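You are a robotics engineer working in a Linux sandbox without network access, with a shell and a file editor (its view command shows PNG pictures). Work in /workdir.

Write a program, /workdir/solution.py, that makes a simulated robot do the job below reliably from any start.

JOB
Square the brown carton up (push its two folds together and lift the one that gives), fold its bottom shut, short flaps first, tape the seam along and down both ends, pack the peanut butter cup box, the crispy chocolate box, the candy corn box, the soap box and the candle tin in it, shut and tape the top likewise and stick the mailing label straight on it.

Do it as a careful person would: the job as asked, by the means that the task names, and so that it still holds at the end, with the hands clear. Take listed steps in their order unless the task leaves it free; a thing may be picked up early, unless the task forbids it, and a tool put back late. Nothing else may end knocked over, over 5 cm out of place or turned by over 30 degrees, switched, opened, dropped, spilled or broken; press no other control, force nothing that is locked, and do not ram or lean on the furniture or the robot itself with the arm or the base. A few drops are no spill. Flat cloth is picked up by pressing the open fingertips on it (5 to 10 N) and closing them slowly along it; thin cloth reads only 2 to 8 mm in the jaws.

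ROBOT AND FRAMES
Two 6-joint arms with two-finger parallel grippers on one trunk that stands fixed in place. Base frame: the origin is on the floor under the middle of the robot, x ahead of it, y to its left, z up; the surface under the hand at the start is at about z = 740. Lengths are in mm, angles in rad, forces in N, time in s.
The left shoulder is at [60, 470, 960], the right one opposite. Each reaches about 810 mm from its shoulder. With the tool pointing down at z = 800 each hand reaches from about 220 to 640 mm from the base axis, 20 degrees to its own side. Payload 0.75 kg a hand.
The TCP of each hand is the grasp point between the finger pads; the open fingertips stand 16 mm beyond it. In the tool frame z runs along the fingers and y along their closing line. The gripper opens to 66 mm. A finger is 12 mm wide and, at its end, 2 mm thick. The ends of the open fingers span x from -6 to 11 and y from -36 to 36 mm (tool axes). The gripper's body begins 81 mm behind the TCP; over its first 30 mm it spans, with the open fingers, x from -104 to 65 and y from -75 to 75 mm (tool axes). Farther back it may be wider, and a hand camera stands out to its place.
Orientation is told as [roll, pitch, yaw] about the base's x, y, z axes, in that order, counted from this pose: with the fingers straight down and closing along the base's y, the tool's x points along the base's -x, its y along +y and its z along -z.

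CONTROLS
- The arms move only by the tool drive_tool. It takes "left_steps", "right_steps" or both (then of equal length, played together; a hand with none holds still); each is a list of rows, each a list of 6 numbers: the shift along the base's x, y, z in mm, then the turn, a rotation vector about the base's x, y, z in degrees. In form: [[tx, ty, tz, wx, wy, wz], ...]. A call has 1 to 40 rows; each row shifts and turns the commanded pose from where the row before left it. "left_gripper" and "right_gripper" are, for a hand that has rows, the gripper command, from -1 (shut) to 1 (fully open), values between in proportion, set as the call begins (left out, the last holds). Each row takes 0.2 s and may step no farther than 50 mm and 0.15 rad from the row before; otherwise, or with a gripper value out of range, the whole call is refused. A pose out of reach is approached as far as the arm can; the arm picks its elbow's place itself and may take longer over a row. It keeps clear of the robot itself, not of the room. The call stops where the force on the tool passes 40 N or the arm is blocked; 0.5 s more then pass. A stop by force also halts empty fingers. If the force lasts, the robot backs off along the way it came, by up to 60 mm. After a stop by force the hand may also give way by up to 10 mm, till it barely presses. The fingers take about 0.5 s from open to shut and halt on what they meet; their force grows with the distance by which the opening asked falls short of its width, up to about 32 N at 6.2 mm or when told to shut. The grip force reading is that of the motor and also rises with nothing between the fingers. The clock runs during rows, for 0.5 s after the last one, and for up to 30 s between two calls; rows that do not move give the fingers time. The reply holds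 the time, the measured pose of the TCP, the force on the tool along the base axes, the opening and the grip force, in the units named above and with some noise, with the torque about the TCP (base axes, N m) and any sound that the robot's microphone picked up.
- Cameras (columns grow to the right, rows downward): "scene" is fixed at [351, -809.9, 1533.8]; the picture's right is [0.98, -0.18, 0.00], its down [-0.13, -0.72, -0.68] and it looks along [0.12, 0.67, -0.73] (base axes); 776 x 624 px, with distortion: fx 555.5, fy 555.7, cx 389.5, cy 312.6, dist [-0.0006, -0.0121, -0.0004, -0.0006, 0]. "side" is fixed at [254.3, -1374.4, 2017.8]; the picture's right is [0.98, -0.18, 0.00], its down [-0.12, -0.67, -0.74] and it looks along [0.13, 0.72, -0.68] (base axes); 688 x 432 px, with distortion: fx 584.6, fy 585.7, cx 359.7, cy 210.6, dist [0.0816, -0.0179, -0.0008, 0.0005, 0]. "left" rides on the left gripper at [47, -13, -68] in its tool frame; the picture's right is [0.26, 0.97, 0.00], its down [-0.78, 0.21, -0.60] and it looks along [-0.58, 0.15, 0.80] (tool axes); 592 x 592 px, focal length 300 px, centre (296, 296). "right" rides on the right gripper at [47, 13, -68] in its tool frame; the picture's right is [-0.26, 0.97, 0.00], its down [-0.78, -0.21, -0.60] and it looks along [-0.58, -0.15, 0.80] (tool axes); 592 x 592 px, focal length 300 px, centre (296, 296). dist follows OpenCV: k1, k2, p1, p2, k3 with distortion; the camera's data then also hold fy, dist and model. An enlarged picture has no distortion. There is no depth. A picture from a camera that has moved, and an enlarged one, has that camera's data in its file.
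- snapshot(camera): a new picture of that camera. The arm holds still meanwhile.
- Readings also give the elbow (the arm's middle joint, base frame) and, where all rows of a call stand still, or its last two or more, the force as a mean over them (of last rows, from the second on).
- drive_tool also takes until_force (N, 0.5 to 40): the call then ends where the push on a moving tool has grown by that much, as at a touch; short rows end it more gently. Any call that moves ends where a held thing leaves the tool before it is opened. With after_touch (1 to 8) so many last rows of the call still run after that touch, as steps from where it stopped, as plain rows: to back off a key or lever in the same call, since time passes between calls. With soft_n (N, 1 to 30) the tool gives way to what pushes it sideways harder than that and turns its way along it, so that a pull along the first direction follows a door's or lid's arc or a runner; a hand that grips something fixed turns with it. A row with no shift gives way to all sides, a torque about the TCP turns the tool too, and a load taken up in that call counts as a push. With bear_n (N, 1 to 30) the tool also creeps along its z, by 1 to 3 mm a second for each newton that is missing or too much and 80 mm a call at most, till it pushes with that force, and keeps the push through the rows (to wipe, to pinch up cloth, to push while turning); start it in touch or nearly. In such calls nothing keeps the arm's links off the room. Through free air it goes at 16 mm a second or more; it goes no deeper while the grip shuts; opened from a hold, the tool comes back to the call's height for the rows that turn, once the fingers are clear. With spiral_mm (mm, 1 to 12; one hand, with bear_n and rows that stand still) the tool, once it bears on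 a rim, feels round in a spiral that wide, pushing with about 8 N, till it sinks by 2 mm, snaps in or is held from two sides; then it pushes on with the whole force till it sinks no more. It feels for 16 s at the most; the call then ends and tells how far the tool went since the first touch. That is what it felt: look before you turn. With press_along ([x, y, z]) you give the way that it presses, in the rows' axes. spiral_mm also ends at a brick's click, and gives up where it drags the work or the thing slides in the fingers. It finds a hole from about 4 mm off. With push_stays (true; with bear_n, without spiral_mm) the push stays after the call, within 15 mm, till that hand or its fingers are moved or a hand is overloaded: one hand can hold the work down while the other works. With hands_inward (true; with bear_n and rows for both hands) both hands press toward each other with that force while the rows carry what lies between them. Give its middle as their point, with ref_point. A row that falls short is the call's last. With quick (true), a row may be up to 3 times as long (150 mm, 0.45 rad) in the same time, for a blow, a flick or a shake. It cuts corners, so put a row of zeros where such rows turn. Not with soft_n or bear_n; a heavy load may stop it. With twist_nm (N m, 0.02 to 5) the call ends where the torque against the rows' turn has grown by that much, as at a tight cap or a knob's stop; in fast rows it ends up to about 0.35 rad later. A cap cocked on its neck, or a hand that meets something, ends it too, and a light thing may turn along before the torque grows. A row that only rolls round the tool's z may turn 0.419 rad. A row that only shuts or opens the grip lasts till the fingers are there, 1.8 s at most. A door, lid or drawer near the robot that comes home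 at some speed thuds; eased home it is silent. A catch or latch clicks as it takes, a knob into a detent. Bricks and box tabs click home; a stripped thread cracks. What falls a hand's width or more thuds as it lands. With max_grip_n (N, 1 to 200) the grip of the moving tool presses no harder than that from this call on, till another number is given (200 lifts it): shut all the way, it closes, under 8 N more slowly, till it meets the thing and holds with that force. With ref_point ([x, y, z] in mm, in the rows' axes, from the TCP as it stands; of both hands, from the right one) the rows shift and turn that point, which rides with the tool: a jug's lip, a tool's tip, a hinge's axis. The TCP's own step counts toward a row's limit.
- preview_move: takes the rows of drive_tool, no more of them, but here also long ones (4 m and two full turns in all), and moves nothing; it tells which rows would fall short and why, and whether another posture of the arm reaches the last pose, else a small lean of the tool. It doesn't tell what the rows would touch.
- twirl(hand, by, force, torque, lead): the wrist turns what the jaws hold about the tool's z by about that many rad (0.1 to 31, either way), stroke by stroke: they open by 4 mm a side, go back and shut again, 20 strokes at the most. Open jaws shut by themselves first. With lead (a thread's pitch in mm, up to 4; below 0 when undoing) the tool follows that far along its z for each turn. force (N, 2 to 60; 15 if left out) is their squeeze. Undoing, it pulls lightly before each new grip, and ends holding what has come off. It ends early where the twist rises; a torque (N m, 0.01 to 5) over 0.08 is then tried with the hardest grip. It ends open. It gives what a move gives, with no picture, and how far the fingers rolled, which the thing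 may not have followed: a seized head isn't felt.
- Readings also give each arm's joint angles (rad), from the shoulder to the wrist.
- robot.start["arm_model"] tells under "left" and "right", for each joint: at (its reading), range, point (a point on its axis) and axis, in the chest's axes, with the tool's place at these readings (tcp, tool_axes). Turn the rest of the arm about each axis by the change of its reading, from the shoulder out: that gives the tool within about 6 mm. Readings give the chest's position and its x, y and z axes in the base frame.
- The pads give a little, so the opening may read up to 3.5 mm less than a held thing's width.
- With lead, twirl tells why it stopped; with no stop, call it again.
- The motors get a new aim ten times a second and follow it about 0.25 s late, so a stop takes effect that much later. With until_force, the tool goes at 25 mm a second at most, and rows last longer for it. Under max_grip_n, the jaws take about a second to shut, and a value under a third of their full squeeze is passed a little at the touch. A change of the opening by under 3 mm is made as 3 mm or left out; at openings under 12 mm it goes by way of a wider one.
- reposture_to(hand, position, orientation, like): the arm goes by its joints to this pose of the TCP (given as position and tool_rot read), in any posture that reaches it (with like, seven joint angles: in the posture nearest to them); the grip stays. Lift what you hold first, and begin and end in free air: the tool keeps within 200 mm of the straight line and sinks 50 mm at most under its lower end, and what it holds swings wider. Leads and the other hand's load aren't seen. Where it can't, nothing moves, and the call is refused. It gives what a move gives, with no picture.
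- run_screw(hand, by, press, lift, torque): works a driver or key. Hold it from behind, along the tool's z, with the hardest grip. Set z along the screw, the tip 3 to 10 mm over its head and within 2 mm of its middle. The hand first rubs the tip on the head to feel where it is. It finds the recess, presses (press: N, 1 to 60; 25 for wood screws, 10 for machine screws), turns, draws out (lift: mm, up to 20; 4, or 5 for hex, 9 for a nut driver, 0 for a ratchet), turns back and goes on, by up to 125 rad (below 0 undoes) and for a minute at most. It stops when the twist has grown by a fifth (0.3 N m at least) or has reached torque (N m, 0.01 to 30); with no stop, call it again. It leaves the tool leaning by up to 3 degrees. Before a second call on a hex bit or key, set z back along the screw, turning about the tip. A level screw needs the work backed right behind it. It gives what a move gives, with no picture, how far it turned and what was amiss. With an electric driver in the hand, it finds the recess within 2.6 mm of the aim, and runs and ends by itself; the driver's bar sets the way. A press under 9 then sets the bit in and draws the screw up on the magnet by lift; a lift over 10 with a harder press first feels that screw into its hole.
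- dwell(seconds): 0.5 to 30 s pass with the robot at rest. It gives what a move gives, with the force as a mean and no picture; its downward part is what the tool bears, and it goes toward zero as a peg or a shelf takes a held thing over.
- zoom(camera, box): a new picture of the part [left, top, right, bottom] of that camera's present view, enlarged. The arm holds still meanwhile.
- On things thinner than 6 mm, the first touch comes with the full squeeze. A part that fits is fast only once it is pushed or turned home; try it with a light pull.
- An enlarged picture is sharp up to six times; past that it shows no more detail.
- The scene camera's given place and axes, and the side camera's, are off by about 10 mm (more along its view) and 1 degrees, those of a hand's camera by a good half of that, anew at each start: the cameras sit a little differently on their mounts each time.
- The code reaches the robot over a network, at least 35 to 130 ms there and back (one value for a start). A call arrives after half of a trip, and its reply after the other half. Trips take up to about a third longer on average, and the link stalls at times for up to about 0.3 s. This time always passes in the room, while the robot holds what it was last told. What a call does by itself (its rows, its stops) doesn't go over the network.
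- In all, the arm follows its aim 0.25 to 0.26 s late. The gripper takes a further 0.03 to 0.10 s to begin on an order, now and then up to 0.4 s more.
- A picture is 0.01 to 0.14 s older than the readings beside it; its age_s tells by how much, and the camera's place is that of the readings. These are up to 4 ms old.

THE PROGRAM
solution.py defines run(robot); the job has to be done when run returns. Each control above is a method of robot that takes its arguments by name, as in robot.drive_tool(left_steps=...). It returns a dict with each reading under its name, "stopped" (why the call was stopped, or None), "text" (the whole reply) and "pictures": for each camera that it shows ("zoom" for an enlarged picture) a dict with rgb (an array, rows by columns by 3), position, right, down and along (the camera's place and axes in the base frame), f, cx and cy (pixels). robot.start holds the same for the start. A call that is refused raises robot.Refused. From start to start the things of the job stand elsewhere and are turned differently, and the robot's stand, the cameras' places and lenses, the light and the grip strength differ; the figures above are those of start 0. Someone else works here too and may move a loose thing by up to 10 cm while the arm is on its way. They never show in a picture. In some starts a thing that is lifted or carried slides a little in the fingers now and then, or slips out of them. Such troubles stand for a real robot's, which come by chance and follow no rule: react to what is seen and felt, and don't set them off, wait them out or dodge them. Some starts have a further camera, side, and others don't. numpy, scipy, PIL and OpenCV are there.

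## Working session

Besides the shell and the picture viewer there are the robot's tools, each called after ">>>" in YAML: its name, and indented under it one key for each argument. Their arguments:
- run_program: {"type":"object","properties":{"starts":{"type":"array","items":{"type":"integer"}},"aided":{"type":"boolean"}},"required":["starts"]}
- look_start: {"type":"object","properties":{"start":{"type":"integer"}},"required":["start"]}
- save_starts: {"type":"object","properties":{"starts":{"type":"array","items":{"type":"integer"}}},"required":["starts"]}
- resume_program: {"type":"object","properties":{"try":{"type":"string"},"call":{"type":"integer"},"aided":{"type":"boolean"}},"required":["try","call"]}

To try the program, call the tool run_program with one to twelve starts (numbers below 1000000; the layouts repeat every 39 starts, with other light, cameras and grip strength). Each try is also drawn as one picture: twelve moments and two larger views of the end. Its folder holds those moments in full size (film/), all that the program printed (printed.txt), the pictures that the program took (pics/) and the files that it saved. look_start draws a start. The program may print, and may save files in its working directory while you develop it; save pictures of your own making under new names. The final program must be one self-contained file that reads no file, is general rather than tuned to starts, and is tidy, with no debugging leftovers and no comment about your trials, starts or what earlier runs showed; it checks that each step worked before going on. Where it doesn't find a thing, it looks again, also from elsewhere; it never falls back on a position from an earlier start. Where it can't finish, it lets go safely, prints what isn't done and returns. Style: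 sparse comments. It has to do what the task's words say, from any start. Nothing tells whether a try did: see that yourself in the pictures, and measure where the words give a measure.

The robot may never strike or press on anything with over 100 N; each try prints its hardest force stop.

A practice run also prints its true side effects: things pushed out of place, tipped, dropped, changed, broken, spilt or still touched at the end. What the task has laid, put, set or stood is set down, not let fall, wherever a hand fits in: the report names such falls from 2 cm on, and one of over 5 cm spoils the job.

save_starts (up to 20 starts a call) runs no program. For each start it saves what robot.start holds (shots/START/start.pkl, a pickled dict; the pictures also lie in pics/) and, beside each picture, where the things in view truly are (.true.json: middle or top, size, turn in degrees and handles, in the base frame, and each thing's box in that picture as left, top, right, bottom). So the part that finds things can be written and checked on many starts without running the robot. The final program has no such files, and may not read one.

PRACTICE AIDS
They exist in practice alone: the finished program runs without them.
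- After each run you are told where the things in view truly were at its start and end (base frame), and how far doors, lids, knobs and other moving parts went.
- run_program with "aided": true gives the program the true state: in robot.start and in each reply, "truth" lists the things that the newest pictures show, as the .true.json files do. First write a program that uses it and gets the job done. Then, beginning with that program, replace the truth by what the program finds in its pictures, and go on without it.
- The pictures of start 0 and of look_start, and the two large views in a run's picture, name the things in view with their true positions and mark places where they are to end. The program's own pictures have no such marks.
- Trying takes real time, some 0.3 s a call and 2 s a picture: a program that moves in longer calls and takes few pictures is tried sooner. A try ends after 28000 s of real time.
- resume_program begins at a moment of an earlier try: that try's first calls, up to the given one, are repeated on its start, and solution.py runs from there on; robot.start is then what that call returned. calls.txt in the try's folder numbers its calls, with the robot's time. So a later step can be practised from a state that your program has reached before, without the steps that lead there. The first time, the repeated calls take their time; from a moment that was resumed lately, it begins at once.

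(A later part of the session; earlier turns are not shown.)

```bash
cd /workdir && cat src/e_plan.py src/e2_finding.py src/c1_things.py
```

```text
# ---------------------------------------------------------------- where to work

def best_place(wishes, start):
    """The place near the given one at which the wishes, each above zero where unmet, are met best."""
    def misfit(x):
        return norm(np.r_[np.maximum(wishes(Place(*x)), 0), 0.04 * (x - start.values) * (1, 1, 3)])
    x = start.values
    for size in (30, 12):
        simplex = x + size * vec([0, 0, 0], [1, 0, 0], [0, 1, 0], [0, 0, 0.25])
        x = minimize(misfit, x, method='Nelder-Mead', options=dict(initial_simplex=simplex, xatol=1, fatol=0.2)).x
    return Place(*x)


def strains(poses):
    return [strain(h, pose) for h in HANDS for pose in poses[h]]


def pinch_style(spot, depth):
    return easiest(lambda style: max(strain(h, pinching(h, spot, depth, style, 90, 12)) for h in HANDS), PINCHES)


def tape_track(top):
    """Up one end, along the seam and down the other end: the roller's t and z, the handle's lean, the rips heard."""
    wall, z = HALF_T + SKIN + ROLLER, top + ROLLER
    return ([(-wall, top - drop, lean, rips) for rips, (drop, lean) in enumerate([(46, -7), (29, -6), (10, -3)], 1)],
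            [(t, z, np.interp(t, [-106, -55, 114], [4, 15, 36]), (t + 132) // 20)
             for t in (-106, -83, -55, -20, 15, 50, 80, 114)],
            [(wall, top - drop, lean, rips) for rips, (drop, lean) in enumerate([(12, 46), (31, 48), (48, 48)], 1)])


def room_needed(carton):
    """The rectangles that the carton and the hands at it take up."""
    if carton.shape in RIM:
        return [(carton.place, np.add(FOOTPRINT, 68))]
    return [(carton.place.moved(45), (HALF_OPEN + 45, HALF_FLAT)), (carton.place, (30, HALF_FLAT + 110))]


class Bench:
    """What is known of the table and of the things on it."""

    def __init__(self, edge, boards, gun, label, treats):
        self.edge, self.boards, self.gun, self.label, self.treats = edge, boards, gun, label, treats

    def treat_outlines(self, but=None):
        return [(place, (t.length / 2, t.width / 2)) for t, place in self.treats.items() if t is not but]

    def crowding(self, place, half, overhang, margin=12):
        corners = place.corners(half)
        others = self.boards + self.treat_outlines() + [(self.gun.moved(-141, 50), (153, 62))]
        return [2 * excess for excess in [-overhang - self.edge.local(corners)[:, 0].min(),
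                                          max(margin - apart(place, half, *other) for other in others)]]

    def room_to_stand(self, box, overhang):
        corners = box.corners(FOOTPRINT)
        return self.crowding(box, FOOTPRINT, overhang) + [2 * (PLATFORM_EDGE + 8 - corners[:, 0].min()),
                                                          (-8 - self.edge.local(corners)[:, 0].min()) / 10]

    def room_to_pinch(self, box, depth, spot):
        style = pinch_style(spot, depth)
        corners = box.corners((HALF_DEPTH + FLAP, HALF_T))
        return [PLATFORM_EDGE + 8 - corners[:, 0].min()] + strains(
            both(lambda h, out: pinching(h, box, depth, style, out=out), (0, 62)))

    def room_to_fold(self, box, rim):
        return (strains(both(lambda h, angle: on_short_flap(h, box, rim, angle), (0, 150)))
                + strains(both(lambda h, angle: on_long_flap(h, box, rim, angle), (0,)))
                + strains(both(lambda h, out: caging(h, box, rim, out), (0,))))

    def room_to_set_down(self, box, depth):
        style = pinch_style(box, depth)
        return strains(both(lambda h, out: pinching(h, box, depth, style, 90, 12, out), (0,)))

    def middle(self, yaw=0):
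        return Place(385, 0, yaw)

    def dragged(self, flat, spot):
        """Where the carton is pushed to while its walls rise, so that there is room to pinch it then."""
        shift = np.clip(flat.at(0, 85)[1] - spot.c[1], 105, 170)
        lack = max(self.room_to_pinch(flat.moved(0, 85 - shift), HALF_DEPTH + FLAP, spot))
        return flat.moved(np.interp(lack, [-30, 0, 90], [0, 30, 90]), -shift)

    def spot_for_flat(self, flat, spot):
        def wishes(flat):
            end, fingers = self.dragged(flat, spot), (50, HALF_FLAT + 24)
            return (self.crowding(flat, (HALF_OPEN, HALF_FLAT), 70, 3) + self.crowding(flat, fingers, 70, 0)
                    + [2 * (ROLL - flat.moved(0, -HALF_FLAT - 30).gap((52, 30), self.gun.at(*ROLL_AT)))]
                    + [max(-apart(place, (42, HALF_FLAT + hand), *other) for other in self.treat_outlines())
                       for place, hand in ((flat, 88), (flat.toward(end, 0.8), 124), (end, 130))]
                    + [(flat.at(0, HALF_FLAT * side)[0] - 425) / 2 for side in (1, -1)]
                    + [(350 - flat.at(0, -HALF_FLAT)[0]) / 2]
                    + [strain('left', backing(flat, 2)), strain('left', backing(end, 90))]
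                    + [strain('right', raising(flat, 2)), strain('right', raising(end, 137))]
                    + self.room_to_pinch(end.moved(0, 85), HALF_DEPTH + FLAP, spot))
        if max(wishes(flat)) <= 4:
            return flat
        return best_place(wishes, Place(405, flat.c[1], 0))

    def spot_for_bottom(self):
        return best_place(lambda box: self.room_to_stand(box, 30) + self.room_to_fold(box, RIM['bottom up'])
                          + self.room_to_set_down(box, HALF_DEPTH + FLAP), self.middle())

    def spot_for_taping(self, now, rim):
        grasp, (first_end, seam, second_end) = Grasp(10), tape_track(rim + SKIN)
        track = [(-148, *first_end[0][1:]), seam[0], seam[2], (144, *second_end[0][1:]), second_end[-1]]

        def wishes(box):
            return (self.room_to_stand(box, 65) + self.room_to_stand(now.toward(box, 0.6), 80)
                    + [1.5 * (strain('right', grasp.rolling(box, *point[:3]), grasp.loads) + 10) for point in track]
                    + [strain('left', straddling(box, rim)), strain('left', steadying(box, rim))]
                    + strains(both(lambda h, out: caging(h, box, rim, out), (0,))))
        return best_place(wishes, self.middle(54))

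    def spot_for_lying(self, spot):
        def wishes(box):
            return (self.crowding(box, (HALF_DEPTH + SKIN, HALF_T), 10) + self.crowding(box.moved(-43), (94, 124), 110)
                    + self.room_to_pinch(box, HALF_DEPTH + SKIN, spot)
                    + strains(both(lambda h, out: clamping(h, box, 90, out=out), (0,))))
        return best_place(wishes, Place(max(425, spot.c[0]), spot.c[1], 0))

    def spot_for_packing(self):
        def wishes(box):
            return (self.room_to_stand(box, 45) + self.room_to_fold(box, RIM['upright'])
                    + self.room_to_set_down(box, HALF_DEPTH + SKIN)
                    + [strain('left', stowing(treat, box, 42, 940)) for treat in TREATS[:2]]
                    + [122 - min(box.gap(FOOTPRINT, place.at()) for place in self.treats.values())])
        return best_place(wishes, self.middle())

    def grazed(self, poses):
        """The treats that the end of the gripper's body comes near at these poses."""
        points = np.array([pose.at(point) for pose in poses for point in GRIPPER_END])
        return [t for t, (place, half) in zip(self.treats, self.treat_outlines())
                if np.maximum(place.gap(half, points), points[:, 2] - BOARD - t.height).min() < 7]

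    def spot_for_treat(self, treat, lean, taken):
        """A free and level place within easy reach of the left hand, off the rectangles that are taken."""
        half, start = (treat.length / 2, treat.width / 2), self.treats[treat]
        farthest = max(self.edge.local(board.corners(size))[:, 1].max() for board, size in self.boards)

        def cost(place):
            corners = place.corners(half)
            return max([25 - self.edge.local(corners)[:, 0].min(), self.edge.local(corners)[:, 1].max() - farthest]
                       + [30 - apart(place, half, *other) for other in self.treat_outlines(but=treat) + taken]
                       + [4 + min(-apart(place, half, board, size), board.gap(size, corners).max())
                          for board, size in self.boards]
                       + [strain('left', holding(treat, place.at(z=BOARD), place.R, angle)) / 2
                          for angle in (lean, treat.lean)])
        places = [Place(x, y, bearing(SHOULDER['left'] - vec(x, y, 0)) - turn)
                  for x in range(300, 630, 15) for y in range(200, 620, 15) for turn in (25, 0, 50)
                  if norm(SHOULDER['left'][:2] - (x, y)) < 570]
        return easiest(cost, sorted(places, key=lambda place: norm(place.c - start.c)))

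    def room_to_take(self, gun, home):
        """Whether the hand gets to the gun's handle without meeting the label's feeder or the robot."""
        pose, usual = Grasp().lying(gun), Grasp().lying(home)
        points = pose.p + FINGERS @ pose.R.T
        return (self.label.moved(14).gap((71, 60), points).min() > 4
                and strain('right', pose) < max(0, strain('right', usual)) + 10)

    def level(self, place):
        return BOARD if any(board.gap(half, place.at()) < 0 for board, half in self.boards) else TABLE


# ---------------------------------------------------------------- finding things

Carton = collections.namedtuple('Carton', 'place shape slant angles')
SHAPES = ['flat', 'tube', 'bottom up', 'on its side', 'upright']


def flap_angles(short, long):
    return {flap: short if flap[0] == 'short' else long for flap in FLAPS}


def found(views, model, guess, reach, turn, name, least=0.36):
    place = search(views, model, guess, reach, turn)
    if min(support(views, part, place) for part in [model, *model.parts]) < least:
        raise Trouble(f'the {name} is not to be seen')
    return place


def things_in(views):
    """The model and the place of each thing on the table."""
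    things = {}

    def find(name, hands, model, guess, reach, turn, least=0.36):
        shown = [view for view in views if view.hand in hands]
        things[name] = model, found(shown, model, guess, reach, turn, name, least)
        return things[name][1]
    find('carton', HANDS, carton_model('flat', 2, flap_angles(0, 0)), Place(480, 0, 0), 220, 42, 0.26)
    treats = [find(treat.name, ['left'], treat_model(treat, BOARD), Place(520, 400, 0), 330, treat_turn(treat))
              for treat in TREATS]
    middle = Place(*np.mean([place.c[:2] for place in treats], 0), 0)
    find('treat board', ['left'], board_model(TREAT_BOARD), middle, 100, 90, 0.3)
    gun = find('tape gun', ['right'], gun_model(), Place(620, -380, 0), 260, 50)
    find('label', ['right'], label_model(), Place(500, -450, 0), 260, 50)
    find('tool board', ['right'], board_model(TOOL_BOARD), gun.moved(-140), 100, 20, 0.3)
    return things


def table_edge_in(views, flat):
    def fit(x):
        model, places = table_edge_model(x, flat), np.array([(x, 0, yaw) for yaw in steps(-6, 6, 0.4)])
        merits = merit(views, model, places, 2)
        return merits.max(), model, Place(*places[merits.argmax()])
    _, model, place = max(map(fit, steps(PLATFORM_EDGE, 380, 2)), key=lambda result: result[0])
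    if support(views, model, place) < 0.3:
        raise Trouble("the table's edge is not to be seen")
    return place


def fitted_carton(views, guess, reach, turn, kinds):
    """The carton near the guess that fits best, and the share of it that the pictures bear out."""
    place, shape, slant, angles = guess.place, guess.shape, guess.slant, dict(guess.angles)
    place = search(views, carton_model(shape, slant, angles), place, reach, turn)
    slants = {'flat': [2, 4, 6], 'tube': slant + np.arange(-10, 11, 2.5)}.get(shape, [88, 90, 92])
    for blur, step in ((2.5, 3), (1, 1.5)):
        for flap in [flap for flap in FLAPS if flap[0] in kinds]:
            angles[flap] = best_value(views, lambda angle: carton_model(shape, slant, {**angles, flap: angle}), place,
                                      steps(-3, 102, step), blur)
        models = {s: carton_model(shape, s, angles) for s in slants}
        fits = {s: search(views, model, place, 12, 3) for s, model in models.items()}
        slant = max(fits, key=lambda s: merit(views, models[s], fits[s].values, 1)[0])
        place = fits[slant]
    return Carton(place, shape, slant, angles), support(views, models[slant], place)


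def carton_in(views, expected, before, kinds):
    """The carton as expected, else in another shape that it can have come to; kinds are the flaps to measure."""
    carton, share = fitted_carton(views, expected, 50, 16, kinds)
    if share < 0.3:
        others = [expected, before]
        if before.shape in ('flat', 'tube'):
            others += [Carton(expected.place, 'tube' if slant > 8 else 'flat', slant, flap_angles(0, 0))
                       for slant in (4, 18, 36, 54, 72)]
        carton, share = max((fitted_carton(views, other, 150, 45, kinds * (other.shape in RIM)) for other in others),
                            key=lambda fit: fit[1])
    return carton if share > 0.25 else None


def grasp_in(views, tool):
    def grasp(turn, x, z):
        return Grasp(0.6 * turn, vec(x, 0, z))
    values, share = best_pose(views, held_gun_model(), lambda *values: grasp(*values).gun(tool), vec(14, 5, 4))
    if share < 0.3:
        raise Trouble('the tape gun does not sit in the hand as it should')
    return grasp(*values)


def hold_in(views, tool):
    """The tool's pose in the axes of the label that it holds."""
    def label(x, y, turn, droop=0):
        bent = placed(vec(-30, 0, 0), rot(Y, 0.8 * droop), point=-30 * X)
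        return tool @ ON_LABEL.reverse @ Pose(vec(x, y, 0), rot(Z, turn)) @ bent
    values, share = best_pose(views, stuck_label_model(0), label, vec(6, 5, 0, 14))
    if share < 0.35:
        raise Trouble('the label is not in the hand')
    return label(*values[:3]).reverse @ tool


def area_inside(view, box, colour):
    """How many square millimetres of that colour show in the open carton."""
    grid = np.array([list(itertools.product(steps(-80, 80, 5), steps(-115, 115, 5), [TABLE + 50]))])
    return 25 * (view.colour_at(view.project(box.world(grid)), colour) > 0.5).sum()


def bare_spots(views, box, top):
    """How many spots along the seam and down its two ends show no tape."""
    spots = [(Z, t, top) for t in range(-110, 111, 20)]
    spots += [(s * Y, s * (HALF_T + SKIN), top - drop) for s in (1, -1) for drop in (12, 30, 48)]

    def redness(view, outward, t, z):
        points = box.world(vec([[-10, t, z], [0, t, z], [10, t, z]]))
        facing = unit(view.eye.p - points[0, 1]) @ box.R @ outward > 0.25
        return facing * np.median(sample(view.tints, view.project(points) / 2)[..., 0])
    return sum(max(redness(view, *spot) for view in views) < 0.24 for spot in spots)


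# ---------------------------------------------------------------- the things

TABLE, BOARD = 740, 746
PLATFORM_EDGE, PLATFORM_TOP = 182, 833
TOOL_BOARD, TREAT_BOARD = (165, 140), (160, 100)
HALF_N, HALF_T, HALF_DEPTH, SKIN, FLAP = 86.5, 121.5, 50.5, 2, 86
HALF_FLAT, HALF_OPEN = 205, 137
FOOTPRINT = (HALF_N + SKIN, HALF_T + SKIN)
RIM = {'bottom up': 927, 'upright': 843}
HEIGHT = {'flat': 760, 'tube': 917, 'bottom up': 1013, 'on its side': 917, 'upright': 929}
GUN_Z, ROLLER, ROLL, ROLL_AT = 775, 12.5, 54, vec(-105, 59.5, 0)
LABEL, LABEL_Z = (114, 76), 821

Treat = collections.namedtuple('Treat', 'name length width height colour n t base offset lean')
TREATS = [Treat('peanut butter cup box', 110, 52, 28, 'teal', -33, 32, 0, 0, 0),
          Treat('crispy chocolate box', 105, 50, 26, 'green', 33, 42, 0, 0, 0),
          Treat('candy corn box', 85, 50, 30, 'yellow', 33, 42, 26, 0, 0),
          Treat('soap box', 75, 50, 30, 'purple', -33, 70, 28, 17, 0),
          Treat('candle tin', 54, 54, 36, 'orange', -33, 0, 28, 0, 8)]


class Place:
    """A spot on the table with a heading. The carton's axes are n (across the seam), t (along it) and z."""

    def __init__(self, x, y, yaw):
        self.c, self.yaw, self.R = vec(x, y, 0), yaw, rot(Z, yaw)
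        self.n, self.t = self.R[:, 0], self.R[:, 1]

    @property
    def values(self):
        return vec(*self.c[:2], self.yaw)

    def at(self, n=0, t=0, z=0):
        return self.c + self.R @ vec(n, t, z)

    def world(self, points):
        return self.c + points @ self.R.T

    def local(self, points):
        return (points - self.c) @ self.R

    def moved(self, n=0, t=0, turn=0):
        return Place(*self.at(n, t)[:2], self.yaw + turn)

    def toward(self, other, share):
        return Place(*(self.values + (other.values - self.values) * share))

    def near(self, other, distance, turn):
        return norm(self.c - other.c) <= distance and abs(wrap(self.yaw - other.yaw)) <= turn

    def tip(self, p, R, F=ZERO, point=TIP):
        return placed(self.at(*p), self.R @ R, self.R @ F, point)

    def corners(self, half):
        return self.world(vec([1, 1, 0], [-1, 1, 0], [-1, -1, 0], [1, -1, 0]) * vec(*half, 0))

    def gap(self, half, points):
        """How far the points lie outside the rectangle that is centred here; below zero inside."""
        d = np.abs(self.local(points)[..., :2]) - half
        return norm(np.maximum(d, 0), axis=-1) + np.minimum(d.max(-1), 0)


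def apart(a, half_a, b, half_b):
    """The gap between two rectangles."""
    return max((np.abs(p.local(q.at())[:2]) - half_p - np.abs(p.R.T @ q.R)[:2, :2] @ half_q).max()
               for p, half_p, q, half_q in ((a, half_a, b, half_b), (b, half_b, a, half_a)))
```

```bash
cd /workdir && cat src/b_rig.py src/d_paths.py; cat exp/s1.py
```

```text
# ---------------------------------------------------------------- motion

class Arm:
    """Turns true poses into commands, allowing for the joints' offsets, softness and friction."""

    def __init__(self, hand, reply):
        self.hand = hand
        self.true = Calibration(hand)
        self.point, self.loads = TIP, []
        self.read(reply)
        self.restart()

    def read(self, reply):
        self.angles = np.delete(reply[self.hand + '_joint angles'], 2)
        self.opening, self.force = reply[self.hand + '_opening'], reply[self.hand + '_force']
        self.reading = Pose(reply[self.hand + '_position'],
                            Rotation.from_euler('xyz', reply[self.hand + '_tool_rot']).as_matrix() @ DOWN)

    def restart(self):
        self.sent, self.goal, self.q = self.reading, self.pose, self.angles + self.true.offsets
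        self.lead, self.trim, self.adrift = np.zeros(6), ZERO, True

    def recalibrate(self, true):
        self.q, self.true = self.q + true.offsets - self.true.offsets, true
        self.goal = true.forward(self.q)

    @property
    def pose(self):
        return self.true.forward(self.angles + self.true.offsets)

    @property
    def tip(self):
        return self.pose.at(self.point)

    @property
    def error(self):
        return self.goal.at(self.point) - self.tip

    @property
    def skew(self):
        return np.degrees(norm(to_rotvec(self.goal.R @ self.pose.R.T)))

    def command(self, goal, q):
        """The push is cut down where a joint would give so far that the arm counts as blocked."""
        for share in steps(1, 0.5, 0.04):
            give = deflection(self.hand, q, self.loads + [(-share * goal.F, self.point)])
            ahead = self.lead * (FRICTION + GEAR_LOSS * np.abs(give)) - give
            if np.abs(ahead[:5]).max() < 0.105:
                break
        return forward(self.hand, q + ahead - self.true.offsets)

    def check(self, path):
        q = self.q
        for goal in path:
            q = self.true.inverse(goal, q)
            if joint_room(q) < -0.05 or stretch(self.hand, goal) > REACH + 30:
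                raise Trouble(f'the {self.hand} hand cannot reach {goal.p.round()}')

    def row(self, goal):
        q = self.true.inverse(goal + self.trim, self.q)
        self.lead = np.where(np.abs(q - self.q) > 0.0015, np.sign(q - self.q), self.lead)
        self.goal, self.q = goal, q
        command = self.command(goal, q)
        row = np.r_[command.p - self.sent.p, np.degrees(to_rotvec(command.R @ self.sent.R.T))]
        row /= max(1, norm(row[:3]) / 49.5, norm(row[3:]) / 8.5)
        row = np.r_[row[:3].round(1), row[3:].round(2)]
        self.sent = Pose(self.sent.p + row[:3], from_rotvec(np.radians(row[3:])) @ self.sent.R)
        return row.tolist()

    def between(self, a, b, share):
        R = from_rotvec(to_rotvec(b.R @ a.R.T) * share) @ a.R
        start = a.at(self.point)
        return placed(start + (b.at(self.point) - start) * share, R, a.F + (b.F - a.F) * share, self.point)


def by_hand(make):
    return {h: make(h) for h in HANDS}


class Rig:
    def __init__(self, robot):
        self.robot = robot
        self.arms = by_hand(lambda h: Arm(h, robot.start))
        self.heard = ''

    def call(self, control, **arguments):
        try:
            reply = getattr(self.robot, control)(**arguments)
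        except self.robot.Refused as refusal:
            self.halt(refusal)
        if control != 'snapshot':
            for arm in self.arms.values():
                arm.read(reply)
                arm.adrift |= 'out of reach' in reply['text']
            self.heard += reply.get('heard') or ''
        return reply

    def halt(self, reason):
        for arm in self.arms.values():
            arm.restart()
        raise Trouble(str(reason))

    def drive(self, paths, **options):
        rows = {h + '_steps': [self.arms[h].row(goal) for goal in path] for h, path in paths.items()}
        if stopped := self.call('drive_tool', **rows, **options)['stopped']:
            self.halt(stopped)

    def move(self, ways, speed=28, turn=6, **options):
        """Straight lines through the poses given for each hand; speed and turn are per row."""
        ways = {h: [self.arms[h].goal] + (way if isinstance(way, list) else [way]) for h, way in ways.items()}
        paths = {h: [] for h in ways}
        for i in range(1, max(map(len, ways.values()))):
            legs = {h: (way[min(i, len(way)) - 1], way[min(i, len(way) - 1)]) for h, way in ways.items()}
            count = int(np.ceil(max(max(norm(b.p - a.p) / speed, norm(b.F - a.F) / 2.5, 0.1,
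                                        np.degrees(norm(to_rotvec(b.R @ a.R.T))) / turn) for a, b in legs.values())))
            for h, leg in legs.items():
                paths[h] += [self.arms[h].between(*leg, (k + 1) / count) for k in range(count)]
        for h, path in paths.items():
            self.arms[h].check(path)
        for i in range(0, max(map(len, paths.values())), 40):
            self.drive({h: path[i:i + 40] for h, path in paths.items()}, **options)

    def swing(self, goals, turn=7.5, arch=0, **options):
        """A move by the joints into the usual wrist posture, lifted where the fingertips would dip."""
        turns = {h: self.arms[h].true.inverse(goal) - self.arms[h].q for h, goal in goals.items()}
        shares = steps(0, 1, 0.08 / (np.abs(list(turns.values())).max() + 1e-6))[1:]

        def on_way(h, share):
            arm = self.arms[h]
            pose = arm.true.forward(arm.q + share * turns[h])
            dip = min(arm.goal.at(TIP)[2], goals[h].at(TIP)[2]) - pose.at(TIP)[2]
            return pose + (max(0, dip) + arch * sin(180 * share)) * Z
        for h in goals:
            self.arms[h].trim = ZERO
        self.move({h: [on_way(h, share) for share in shares] for h in goals}, 42, turn, **options)

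    def reposture(self, hand, goal):
        """A move by the robot's own planner; after it, the commanded pose is known exactly."""
        arm = self.arms[hand]
        q = arm.true.inverse(goal)
        arm.lead, arm.trim = np.zeros(6), ZERO
        command = arm.command(goal, q)
        position, angles = command.p.round(1), Rotation.from_matrix(command.R @ DOWN).as_euler('xyz').round(4)
        reply = self.call('reposture_to', hand=hand, position=position.tolist(), orientation=angles.tolist(),
                          like=np.insert(q - arm.true.offsets, 2, 0).round(3).tolist())
        if reply['stopped']:
            self.halt(reply['stopped'])
        arm.goal, arm.q, arm.adrift = goal, arm.true.inverse(goal, arm.angles), False
        arm.sent = Pose(position, Rotation.from_euler('xyz', angles).as_matrix() @ DOWN)

    def correct(self, hand, axes=np.eye(3), gain=0.7):
        """Takes a part of the present error along the given axes into the coming rows."""
        arm, axes = self.arms[hand], np.reshape(axes, (-1, 3))
        arm.trim = np.clip(arm.trim + gain * axes.T @ (axes @ arm.error), -20, 20)

    def settle(self, hands, tolerance=2.0, axes=np.eye(3)):
        for _ in range(3):
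            off = [h for h in hands if norm(np.reshape(axes, (-1, 3)) @ self.arms[h].error) > tolerance]
            if not off:
                return
            for h in off:
                self.correct(h, axes)
            self.drive({h: [self.arms[h].goal] for h in off})

    def ease(self, hand, most):
        """Raises the hand by the millimetre while it bears harder than that on what is under it."""
        arm = self.arms[hand]
        for _ in range(4):
            if arm.force[2] > most:
                arm.trim = arm.trim + Z
                self.drive({hand: [arm.goal]})

    def grip(self, hands, opening, rows=2, **options):
        orders = {h + '_gripper': min(1.0, opening / 33 - 1) for h in hands}
        self.drive({h: [self.arms[h].goal] * rows for h in hands}, **orders, **options)

    def wait(self, seconds):
        self.call('dwell', seconds=seconds)


# ---------------------------------------------------------------- poses

GRIPPER_BODY = vec([65, 12, -96], [65, -12, -96], [25, 75, -100], [25, -75, -100], [-113, 0, -140], [35, 0, -200])
GRIPPER_END = vec([-34, 75, -79], [-4, 75, -79], [25, 75, -79])
FINGERS = vec([4, 27, 16], [4, -27, 16], [24, 45, -38], [24, -45, -38], [-27, 51, -55], [-27, -51, -55])


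def leaning(heading, lean, roll=0):
    """Fingers down, the wrist leaning toward a heading; unrolled, the hand's camera is on the low side."""
    return rot(Z, heading) @ rot(Y, lean) @ FORWARD @ rot(Z, roll)


def bearing(v):
    return np.degrees(np.arctan2(v[1], v[0]))


def strain(hand, pose, loads=()):
    """Above zero, the pose is near the end of what the arm can do; roughly in mm."""
    q, body = inverse(hand, pose), pose.p + GRIPPER_BODY @ pose.R.T
    return max(stretch(hand, pose) - 575, 200 * (0.15 - joint_room(q)), 100 * (0.3 - q[4]),
               400 * (shoulder_moment(hand, q, loads) - 1.47),
               PLATFORM_EDGE + 6 - body[body[:, 2] < PLATFORM_TOP + 6, 0].min(initial=1000))


def easiest(cost, choices):
    """The first choice that costs nothing, else the cheapest."""
    costs = []
    for choice in choices:
        costs.append(cost(choice))
        if costs[-1] <= 0:
            return choice
    return choices[int(np.argmin(costs))]


def reachable(hand, make, choices):
    return make(easiest(lambda choice: strain(hand, make(choice)), choices))


def both(make, values):
    return by_hand(lambda h: [make(h, value) for value in values])


def raised(hand, pose, z):
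    """The pose lifted till the fingertips are at z, and drawn toward the shoulder where that is out of reach."""
    pose = Pose(pose.p + max(0, z - pose.at(TIP)[2]) * Z, pose.R)
    inward = (SHOULDER[hand] - pose.at(-WRIST * Z)) * (1, 1, 0)
    return pose + 1.15 * max(0, stretch(hand, pose) - 580) * unit(inward)


def watching(hand, target, heading, distance, height):
    """The pose that shows a target in the part of the picture that the fingers leave free."""
    R = leaning(heading + 5 * SIDE[hand], np.degrees(np.arctan2(distance, height - target[2])) - 13)
    return placed(vec(*target[:2], height) + distance * rot(Z, heading) @ X, R, point=MOUNT_AT[hand])


def lookout(hand, place, top, turn=0):
    heading = bearing(SHOULDER[hand] - place.at()) + (turn - 12) * SIDE[hand]
    target, height = place.at(z=(TABLE + top) / 2), max(1060, top + 165)
    return reachable(hand, lambda distance: watching(hand, target, heading, distance, height), (250, 275, 300, 325))


def facing_end(hand, box, top):
    """The pose that shows the end wall on this hand's side."""
    target = box.at(0, HALF_T * SIDE[hand], top - 15)
    return watching(hand, target, box.yaw + (70 if hand == 'left' else -140), 190, top + 135)


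STATIONS = [(400, 330, 1010, 0, 0, 0), (380, 510, 1020, 5, -5, 12), (420, 400, 960, -28, 12, -35),
            (430, 190, 970, -25, -18, -10), (350, 260, 1050, 18, -10, -55), (470, 250, 950, 10, 15, 25),
            (400, 150, 1030, -35, -5, -60)]


def station(hand, index, attempt=0):
    """Poses that show the whole table from differing postures; they are others at each attempt."""
    change = attempt * vec(0, 15, 12, 3, -4, 0) * (-1) ** (index + attempt)
    x, y, z, about_x, about_y, about_z = STATIONS[index] + change
    s = SIDE[hand]
    return Pose(vec(x, s * y, z), rot(Z, s * about_z) @ from_rotvec(np.radians([s * about_x, about_y, 0])) @ DOWN)


SQUEEZE, NUDGE = ([10, 20, 40, 60, 90, 115], [16, 11, 8, 7, 4.5, 1]), 5


def on_flat(hand, flat, above=0, force=0):
    return flat.tip((0, 110 * SIDE[hand], 752 + above), leaning(90 * SIDE[hand], 33), -force * Z)


def backing(flat, angle, gap=0, above=0, force=1):
    """The shut left fingers at the fold that stays on the table, while the walls stand at that angle."""
    push = -np.interp(angle, *SQUEEZE) * Y + np.interp(angle, [14, 28], [1, 0]) * vec(0, 2.5, -4)
    p = 0, HALF_FLAT + 3 * sin(angle) + gap, np.interp(angle, [20, 31, 60, 90], [742, 745, 749, 752]) + above
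    return flat.tip(p, rot(X, -np.interp(angle, [40, 85], [30, 46])) @ DOWN, force * push, vec(4, -2, 16))


def raising(flat, angle, gap=0, above=0, force=1):
    """One right fingertip in the hinge of the fold that gives, the other one over the upper wall."""
    def make(angle, roll):
        p = -4, -36 - 170 * cos(angle) - gap, 741.5 + 170 * sin(angle) + above
        down = np.interp(angle, [10, 26, 45, 80, 90, 135], [0, 1.5, 3.5, 5, 10, 9])
        R = rot(X, np.interp(angle, [80, 137], [9, roll])) @ rot(Y, -np.interp(angle, [10, 62], [0, 28])) @ DOWN
        return flat.tip(p, R, force * (np.interp(angle, *SQUEEZE) * Y - down * Z), vec(8, -33, 16))
    return make(angle, easiest(lambda roll: strain('right', make(137, roll)), range(9, 34, 4)) if angle > 80 else 9)


PINCHES = [(26, 25, 0), (21, 25, 0), (16, 25, 0), (11, 25, 0), (7, 25, 0), (7, 12, 4), (7, 0, 8)]


def pinching(hand, box, depth, style, angle=0, lift=0, out=0):
    """On the near short flaps of the lying carton, tipped up by that angle; it reaches depth beyond its middle."""
    tilt, height, splay = style
    tilt = 25 if out and not angle else tilt
    R, bend = box.R @ rot(Y, angle), rot(Z, -splay * SIDE[hand] * angle / 90)
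    centre = box.at(z=TABLE + depth * sin(angle) + (HALF_N + SKIN) * cos(angle) + lift)
    axes = R @ bend @ leaning(180, 90 - tilt)
    return placed(centre + R @ (vec(-47, HALF_T * SIDE[hand], height) - 36 * bend @ X) - out * axes[:, 2], axes)


def clamping(hand, box, angle=0, lift=0, out=0, force=0):
    """On the end walls of the carton that stands bottom up, tipped away from the robot by that angle."""
    s, R = SIDE[hand], box.R @ rot(Y, angle)
    centre = box.at(z=TABLE + (HALF_DEPTH + FLAP) * cos(angle) + (HALF_N + SKIN) * sin(angle) + lift)
    return placed(centre + R @ vec(-55, s * (HALF_T + SKIN + out), 9), R @ leaning(90 * s, 90), R @ (-s * force * Y))


def on_short_flap(hand, box, rim, angle, out=0):
    s, radius = SIDE[hand], 52
    normal = vec(0, s * cos(angle), sin(angle))
    p = vec(0, s * (HALF_T - radius * sin(angle)), rim - 4 + radius * cos(angle)) + (4 + out) * normal
    force = 0 if out else np.interp(angle, [0, 15, 90, 150], [0, 1.5, 3, 3.5])
    return box.tip(p, leaning(90 * s, min(45, 154 - angle), 180), -force * normal)


def bracing(box, rim, angle, out=0, gap=8, side=0):
    """One left finger on the short flap, the other one outside the far long wall."""
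    pose = on_short_flap('left', box, rim, angle, out)
    return placed(pose.at(TIP) + (HALF_N + SKIN - 33 + gap) * box.n, box.R @ leaning(90, 62), pose.F - side * box.n)


def flap_force(angle):
    return np.interp(angle, [0, 8, 90], [0, 3.5, 4])


def on_long_flap(hand, box, rim, angle, out=0, press=0, t=0, side=0):
    s = SIDE[hand]

    def make(heading, angle):
        normal, radius = vec(s * cos(angle), 0, sin(angle)), 68 - angle / 12
        p = vec(s * (HALF_N - radius * sin(angle)), t, rim + radius * cos(angle)) + (3 + out) * normal
        force = 0 if out else press + flap_force(angle)
        return box.tip(p, leaning(heading, 47), -force * normal - s * side * X)
    headings = range(70, 125, 5) if hand == 'left' else range(-150, -180, -5)
    return make(easiest(lambda heading: max(strain(hand, make(heading, a)) for a in (0, 90)), headings), angle)


def caging(hand, box, rim, out=0, above=0):
    """The open fingers on either side of the corner that is nearest to the hand's shoulder."""
    s = SIDE[hand]

    def make(choice):
        angle, lean = choice
        middle = vec(HALF_N + SKIN - 33 * sin(angle), HALF_T + SKIN - 33 * cos(angle))
        p = s * (middle + (out + 6) * vec(cos(angle), sin(angle)))
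        return box.tip((*p, rim - 20 + above), leaning(angle + 90 - 90 * s, lean))
    return reachable(hand, make, [(45, 15), (50, 22), (55, 29), (60, 36), (65, 43), (68, 50)])


def straddling(box, rim, above=0, force=0):
    return box.tip((0, 70, rim + SKIN + above), leaning(90, 30), -force * Z)


def steadying(box, rim, above=0, force=0):
    def make(choice):
        return box.tip((60, choice[0], rim + SKIN + above), leaning(choice[1], 40), -force * Z)
    return reachable('left', make, [(0, 15), (0, 30), (10, 40), (20, 45)])


class Grasp:
    """Where the tape gun is in the right hand: its roller and its axes, in tool axes."""
    ON_HANDLE = Pose(vec(-184, 33, -9), rot(Y, -38) @ DOWN @ rot(Z, 180))

    def __init__(self, pivot=0, slide=ZERO, twist=0):
        self.pivot, self.slide = pivot, slide
        self.R = rot(Y, -pivot) @ self.ON_HANDLE.R.T @ rot(Z, twist)
        self.roller = slide - self.R @ self.ON_HANDLE.p
        self.loads = [(-4.5 * Z, self.roller + self.R @ vec(-112, 45, 0))]

    def gun(self, tool):
        return tool @ Pose(self.roller, self.R)

    def rolling(self, box, t, z, lean, force=ZERO):
        """The roller in the seam's plane, the handle leaning ahead."""
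        gun = rot(X, -lean) @ np.column_stack([-Z, -Y, -X])
        return box.tip((0, t, z), gun @ self.R.T, force, self.roller)

    def lying(self, gun, above=0):
        """The gun on its side; the hand is canted round the handle, which keeps the wrist from straightening."""
        def make(cant, lift=0):
            handle = self.ON_HANDLE.p
            return gun.tip(handle + (GUN_Z + lift) * Z, rot(X, -cant) @ self.R.T, point=self.roller + self.R @ handle)
        cant = easiest(lambda cant: 3.52 - inverse('right', make(cant))[3] % (2 * np.pi), range(0, 18, 2))
        return make(cant + 0.15 * min(above, 180), above + 0.3 * cant)


def on_handle(gun, above=0):
    return gun.tip((-225, 33, GUN_Z - 18 + above), DOWN)


def holding(treat, base, R, lean):
    """On a treat whose underside has its middle at base."""
    return placed(base + R @ vec(-treat.offset, 0, treat.height - 16), R @ leaning(0, lean))


def picking(treat, place, level):
    """The pose that takes the treat, and its lean; that is more than the treat's own where it lies far off."""
    inward = bearing(SHOULDER['left'] - place.at())
    heading = inward + wrap(place.yaw - inward, 180) * (treat.length > treat.width)

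    def make(lean):
        yaw = 120 + wrap(heading - 120, 180) if lean == treat.lean else heading
        return holding(treat, place.at(z=level), rot(Z, yaw), lean)
    leans = [treat.lean, *range(13, 54, 4)]
    lean = easiest(lambda lean: strain('left', make(lean)) + (-8 if lean == treat.lean else 8), leans)
    return make(lean), lean


def drawing(box, place, z, force=0):
    """The fingertips on top of a treat, the wrist leaning away from the carton's left end."""
    return placed(place.at(z=z), leaning(box.yaw + 90, 38), -force * Z)


def stowing(treat, box, t, z):
    """The treat is rolled, so that the gripper's body stays in the middle of the opening."""
    s, roll = np.sign(treat.n), 18
    base = box.at(treat.n + 2 * s, t, z + treat.width / 2 * sin(roll))
    return holding(treat, base, box.R @ rot(Y, -roll * s) @ rot(Z, 90), treat.lean)


ON_LABEL = placed(vec(-40, 0, 0), rot(Z, -40) @ aim(X, x=Y))


def holding_label(place, z, back=0, rise=0, hold=ON_LABEL):
    """The label's near third between the fingertips, bent up by 30 degrees; place and z are those of the flat label."""
    return place.tip((-40 - back, 0, z + 12 + rise), rot(Y, 30), point=-40 * X) @ hold


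def patting(place, z, along, above=0, force=0):
    def make(lean, above=20, force=0):
        return place.tip((along, 0, z + above), leaning(0, lean), -force * Z)
    return make(easiest(lambda lean: strain('left', make(lean)), range(30, 51, 4)), above, force)
PLAN={}
class W(Watch):
    """lets treats go in mid-carry, to practise the recovery"""
    drops=None
    def lies_inside(s,t):
        r=Watch.lies_inside(s,t)
        if s.attempt: log('  inside',r)
        return r
    def draw_clear(s,t):
        p=s.bench.treats[t]; n=s.count; Watch.draw_clear(s,t)
        if s.count>n: log(f'  DRAWN gap {s.box.gap(FOOTPRINT,p.at()):.0f} -> {s.box.gap(FOOTPRINT,s.bench.treats[t].at()):.0f}',p,s.bench.treats[t]); s.peek('drawn',at=p.at(z=780),r=260)
    def stow(s,t):
        at=s.drops.pop(TREATS.index(t),None)
        if at is None:
            return Watch.stow(s,t)
        a=s.arms['left']; s.move({'left':raised('left',a.goal,975)})
        goal=stowing(t,s.box,42+t.offset,942); q0=a.q.copy(); dq=a.true.inverse(goal)-q0
        P=[a.true.forward(q0+k*dq) for k in steps(0,1,0.02)]; P=[p+max(0,goal.at(TIP)[2]-p.at(TIP)[2])*Z for p in P]
        i=next((i for i,p in enumerate(P) if s.box.gap(FOOTPRINT,p.at(TIP))<at),len(P)-1)
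        s.move({'left':P[1:i+1:3]},42,7.5); s.move({'left':P[i:i+5:2]},42,7.5,left_gripper=1); s.wait(1)
        s.peek('dropped',at=a.tip*(1,1,0)+800*Z,r=260); s.reposture('left',a.goal); s.halt('let go on purpose')
def run(robot):
    w=W(robot); k=int(abs(robot.start['left_position'][0]*10))%3
    w.drops=[{1:40,3:20,4:10},{0:25,1:15,2:90},{1:70,2:20,3:-40}][k]; log('  drops',w.drops)
    w.go()
```

```bash
cd /workdir && cat dev/t46.py; cat dev/h.py | head -120; cat sm; ls tries 2>/dev/null | tail -30; ls | head -50
```

```text
import sys; sys.path.insert(0,'/workdir/dev')
from sim import *
import sol
class S(Sim):
    def drive(s,paths,**k):
        if 'pack' in s.name: return Sim.drive(s,paths,**k)
        for h in paths:
            a=s.arms[h]
            if h+'_gripper' in k:
                o=(k[h+'_gripper']+1)*33; w=s.where()
                a.opening=22 if o==0 and 'take_gun' in w else s.target.width if o==0 and 'pick' in w else o
            for g in paths[h]: a.q=a.angles=inverse(h,g,a.q); a.goal=g
    name=''
    def work_on(s,n,a):
        s.name=n
        if "top's" in n: return False
        a(); return True
    def put_down(s):
        t=s.held; Sim.put_down(s)
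        if s.carton.shape=='upright':
            p=s.bench.treats[t]; print(s.n,t.name[:8],p,'gap %.0f'%s.box.gap(FOOTPRINT,p.at()),'strain %.0f'%strain('left',picking(t,p,s.bench.level(p))[0]),picking(t,p,s.bench.level(p))[1]==t.lean,'near %.0f'%min([apart(p,(t.length/2,t.width/2),*o) for o in s.bench.treat_outlines(but=t)]+[99]))
Place.__repr__=lambda s: f'({s.c[0]:.0f}, {s.c[1]:.0f}, {s.yaw:.0f})'
for n in map(int,sys.argv[1:]):
    j=S(n); j.work()
    for k,v in j.issues.items():
        if 'card' not in k: print('  !',n,k,round(v,1))
"""harness: the real Job with logs; with aided runs also errors against the truth"""
import re,sys,os,pickle,time,traceback
from sol import *
import sol
from truth import *
np.set_printoptions(precision=1, suppress=True, linewidth=220)
LOG=open('log.txt','a')
def log(*a): print(*a,file=LOG,flush=True)
sol.print=lambda *a: (log('  PRINT',*a),print(*a))
NOW=[None]
Place.__repr__=lambda s: f'({s.c[0]:.1f}, {s.c[1]:.1f}) turned {s.yaw:.1f}'
def rigid(A,B):
    a,b=A@(1,1j),B@(1,1j); r=((b-b.mean())*(a-a.mean()).conj()).sum(); r/=abs(r); t=b.mean()-r*a.mean()
    return Place(t.real,t.imag,np.degrees(np.angle(r)))
def carry(F,p): return Place(*F.world(p.c)[:2],p.yaw+F.yaw)
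def wrapped(name,after):
    f=getattr(sol,name)
    def g(*a,**k):
        r=f(*a,**k); after(r,*a); return r
    setattr(sol,name,g)
def _found(p,views,model,guess,reach,turn,name,*a):
    s=NOW[0]
    if not s.bench:
        sup=min(support(views,m,p) for m in [model,*model.parts])
        if sup<(a[0] if a else .36)+.12: log(f'  weak {name} s{sup:.2f}')
        return
    T=s.seen; t=next((t for t in TREATS if t.name==name),None)
    q=true_treat(T,t) if t else true_gun(T) if name=='tape gun' else true_label(T)
    e=''
    if q and s.F: q=carry(s.F,q); d=q.local(p.c)[:2]; y=wrap(p.yaw-q.yaw,180)*(name!='candle tin'); e=f'err{d} {y:.1f}' if norm(d)>3.5 or abs(y)>2 or 'label' in name else ''
    sup=support(views,model,p); mv=norm(p.c-guess.c)
    if e or mv>6 or sup<0.55 or s.verbose: log(f'  [{s.count}] {name[:9]} moved{guess.local(p.c)[:2]} {wrap(p.yaw-guess.yaw,180):.0f} s{sup:.2f}',e)
wrapped('found',_found)
wrapped('grasp_in',lambda g,*a: log(f'  grasp {g.pivot:.1f} {g.slide}'))
wrapped('hold_in',lambda h,*a: log('  hold',h.p-ON_LABEL.p,f'{np.degrees(to_rotvec(h.R@ON_LABEL.R.T))}'))
wrapped('bare_spots',lambda n,*a: log('  bare',n))
wrapped('fitted_carton',lambda r,*a: setattr(NOW[0],'share',max(r[1],NOW[0].share)))
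class Stop(Exception): pass
class Watch(Job):
    verbose=False; until=None; F=None; share=0; peeks=False
    def __init__(s,robot,run=None,call=0):
        os.makedirs('st',exist_ok=True); os.makedirs('vw',exist_ok=True); s.count=call; s.seen={}; s.all={}; s.time=0; s.sounds=[]; NOW[0]=s
        if run: s.__dict__.update(pickle.load(open(f'/workdir/runs/{run}/st/{call}','rb'))); s.robot=robot
        else:
            Job.__init__(s,robot); s.cams={c:{**{k:v for k,v in p.items() if k!='rgb'},'shape':p['rgb'].shape} for c,p in robot.start['pictures'].items()}
        s.reply=robot.start
    def save(s): pickle.dump({k:v for k,v in s.__dict__.items() if k not in('robot','reply','until','verbose','peeks')},open(f'st/{s.count}','wb'))
    def drive(s,paths,**k):
        try: Job.drive(s,paths,**k)
        finally:
            with open('rec.pkl','ab') as f:
                fr=[x for x in traceback.extract_stack() if x.filename.endswith('sol.py') and x.name in vars(Job)]
                for h in paths:
                    a=s.arms[h]; g=paths[h][-1]
                    pickle.dump(dict(n=s.count,h=h,q=a.angles,tip=a.tip,goal=g.at(a.point),F=g.F,R=a.pose.R,GR=g.R,force=s.reply.get(h+'_force'),opening=a.opening,trim=a.trim,heard=s.reply.get('heard'),
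                        box=s.box and s.box.values,where='/'.join(x.name for x in fr[-2:]),line=fr[-1].lineno if fr else 0,t=s.time),f)
    def call(s,control,**k):
        r=Job.call(s,control,**k); s.count+=1
        if control!='snapshot': s.reply=r; s.time=r['time']; s.seen={}
        s.seen.update(names(r.get('truth'))); s.all.update(s.seen); s.truth=r.get('truth')
        if r.get('stopped'): log('  STOP',s.count,'/'.join(x.name for x in traceback.extract_stack() if x.name in vars(Job) and x.name[:4]!='work'),r['stopped'][:110])
        if control!='snapshot':
            odd=[l for l in r['text'].split('\n') if l.strip() and not re.match(r'(time|left_|right_|(left|right) joints allow|chest|heard|truth|stopped in|stops so far)',l.strip())]
            if odd and not r.get('stopped'): log('  TEXT',s.count,'/'.join(x.name for x in traceback.extract_stack() if x.name in vars(Job) and x.name[:4]!='work'),' / '.join(odd).replace('out of reach, approached as far as the arm can','OOR')[:170])
            if s.verbose: open('texts.txt','a').write(f"#{s.count} {[k for k in r]}\n{r['text']}\n")
        if r.get('heard'): s.sounds.append(f"{s.count}:{r['heard'].replace('rip','r').replace(', ','').replace('snap','S')}")
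        return r
    def snapshot(s,h):
        v=Job.snapshot(s,h); v.n=s.count
        pickle.dump(({k:x for k,x in v.__dict__.items() if k!='rgb'},s.truth,s.carton,s.expected,s.kinds),open(f'vw/{s.count:03d}','wb')); return v
    def inspect(s):
        s.share=0; e=s.expected; kinds=s.kinds
        try: V=Job.inspect(s)
        except Trouble: log('  unseen',f's{s.share:.2f}'); raise
        c=s.carton; T=s.seen
        if s.F is None and s.all:
            A=s.all; Q=[(true_treat(A,t),p) for t,p in s.bench.treats.items()]+[(true_label(A),s.bench.label),(true_box(A,'flat',None)[0],e.place)]
            Q=[(a.c[:2],b.c[:2]) for a,b in Q if a]; s.F=rigid(*map(np.array,zip(*Q))); log('  frame',s.F,'edge',s.bench.edge)
        o=f'  [{s.count}] {c.shape[:4]} {c.place.values} d{e.place.local(c.place.c)[:2]} {c.place.yaw-e.place.yaw:.0f} sl{c.slant:.0f} '+' '.join(f'{k[0][0]}{k[1][0].upper()}{c.angles[k]:.0f}' for k in FLAPS if k[0] in kinds)+f' s{s.share:.2f}'+'*'*(len(V)//2-1)
        try: r=s.F and true_box(T,c.shape,c.place)
        except Exception: r=None
        if r:
            q=carry(s.F,r[0]); d=q.local(c.place.c)[:2]; y=wrap(c.place.yaw-q.yaw,180); w=T.get(C+' left wall',{}).get('now',c.slant)
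            if norm(d)>3 or abs(y)>1.5 or min(abs(w-c.slant),abs(180-w-c.slant))>4: o+=f' ERR{d} {y:.1f} wall{w:.0f}'
            o+=''.join(f' TRUE {k[0][0]}{k[1][0].upper()}{v:.0f}' for k,v in r[1].items() if k[0] in kinds and abs(v-c.angles[k])>5 and not(k[0]=='long' and v>85))
        if norm(e.place.c-c.place.c)>2 or kinds or 'ERR' in o or s.share<.3 or s.verbose: log(o)
        return V
    def work_on(s,name,action):
        if s.until and s.until in name and not s.attempt: raise Stop
        s.save(); log(f'-- {name}{" #%d"%s.attempt*bool(s.attempt)} @{s.count} t={s.time:.0f}'); s.sounds=[]
        r=Job.work_on(s,name,action)
        if s.sounds: log('  heard',' '.join(s.sounds)[:500])
        if s.peeks: s.peek(name.replace(' ','_').replace("'",''))
        return r
    def let_go(s):
        s.status('let_go'); Job.let_go(s)
    def go(s,until=None):
        s.until=until
        try: r=s.work(); log('END',r or 'DONE',f'@{s.count} t={s.time:.0f}')
        except Stop: s.save(); log('END until',s.count)
        except Exception: log('END crash',traceback.format_exc()[-900:])
    def status(s,tag='',hands=HANDS):
        t=f'  [{s.count}] {tag}'
        for h in hands:
            a=s.arms[h]; t+=f' | {h[0]} {a.tip} e{-a.error} F{np.array(s.reply.get(h+"_force",0))} o{a.opening}'
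        log(t)
    def peek(s,tag='',cam='scene',at=(430,0,830),r=330):
        c=s.cams[cam]; P=(vec(*at)-c['position'])@np.column_stack([c['right'],c['down'],c['along']]); u=P[:2]/P[2]*c['f']+(c['cx'],c['cy']); k=r*c['f']/norm(P); H,W=c['shape'][:2]
        box=[int(max(0,u[0]-k)),int(max(0,u[1]-k*.8)),int(min(W,u[0]+k)),int(min(H,u[1]+k*.8))]
        r=s.robot.zoom(camera=cam,box=box); s.count+=1
        cv2.imwrite(f'p{s.count:03d}_{tag}.png',r['pictures']['zoom']['rgb'][:,:,::-1]); s.seen.update(names(r.get('truth')))
#!/bin/bash
# sm RUNNUMBER: the unusual lines of each log
for d in /workdir/runs/$1_*; do r=$(basename $d); echo "=== ${r#*_start} L$(( ${r#*_start} % 39 ))"; /workdir/lg $r | grep -v "^-- [^#]*$" | grep -v "  \[[0-9]*\] \(flat\|tube\|bott\|upri\|on i\) [^ET]*$" | grep -v "frame\|bare 0\|hold\|label moved\|label on .*s0.[5-9]\|degrees off\|s0.[6-9][0-9] $" | sed 's/ heard//; s/[0-9]*:\([rS]\)/\1/g; s/ (the readings.*//' | cut -c1-150 | paste -sd' ' | sed 's/  */ /g'; done
build.py
dev
exp
last.sh
lg
mont.py
pics
py
runs
sh.sh
shots
sm
solution.py
src
src_aided_bak
src_bak_0200
src_bak_0330
src_bak_0430
src_bak_0510
src_bak_0630
src_bak_0820
src_bak_0845
src_bak_0910
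src_bak_1030
start0
v
```

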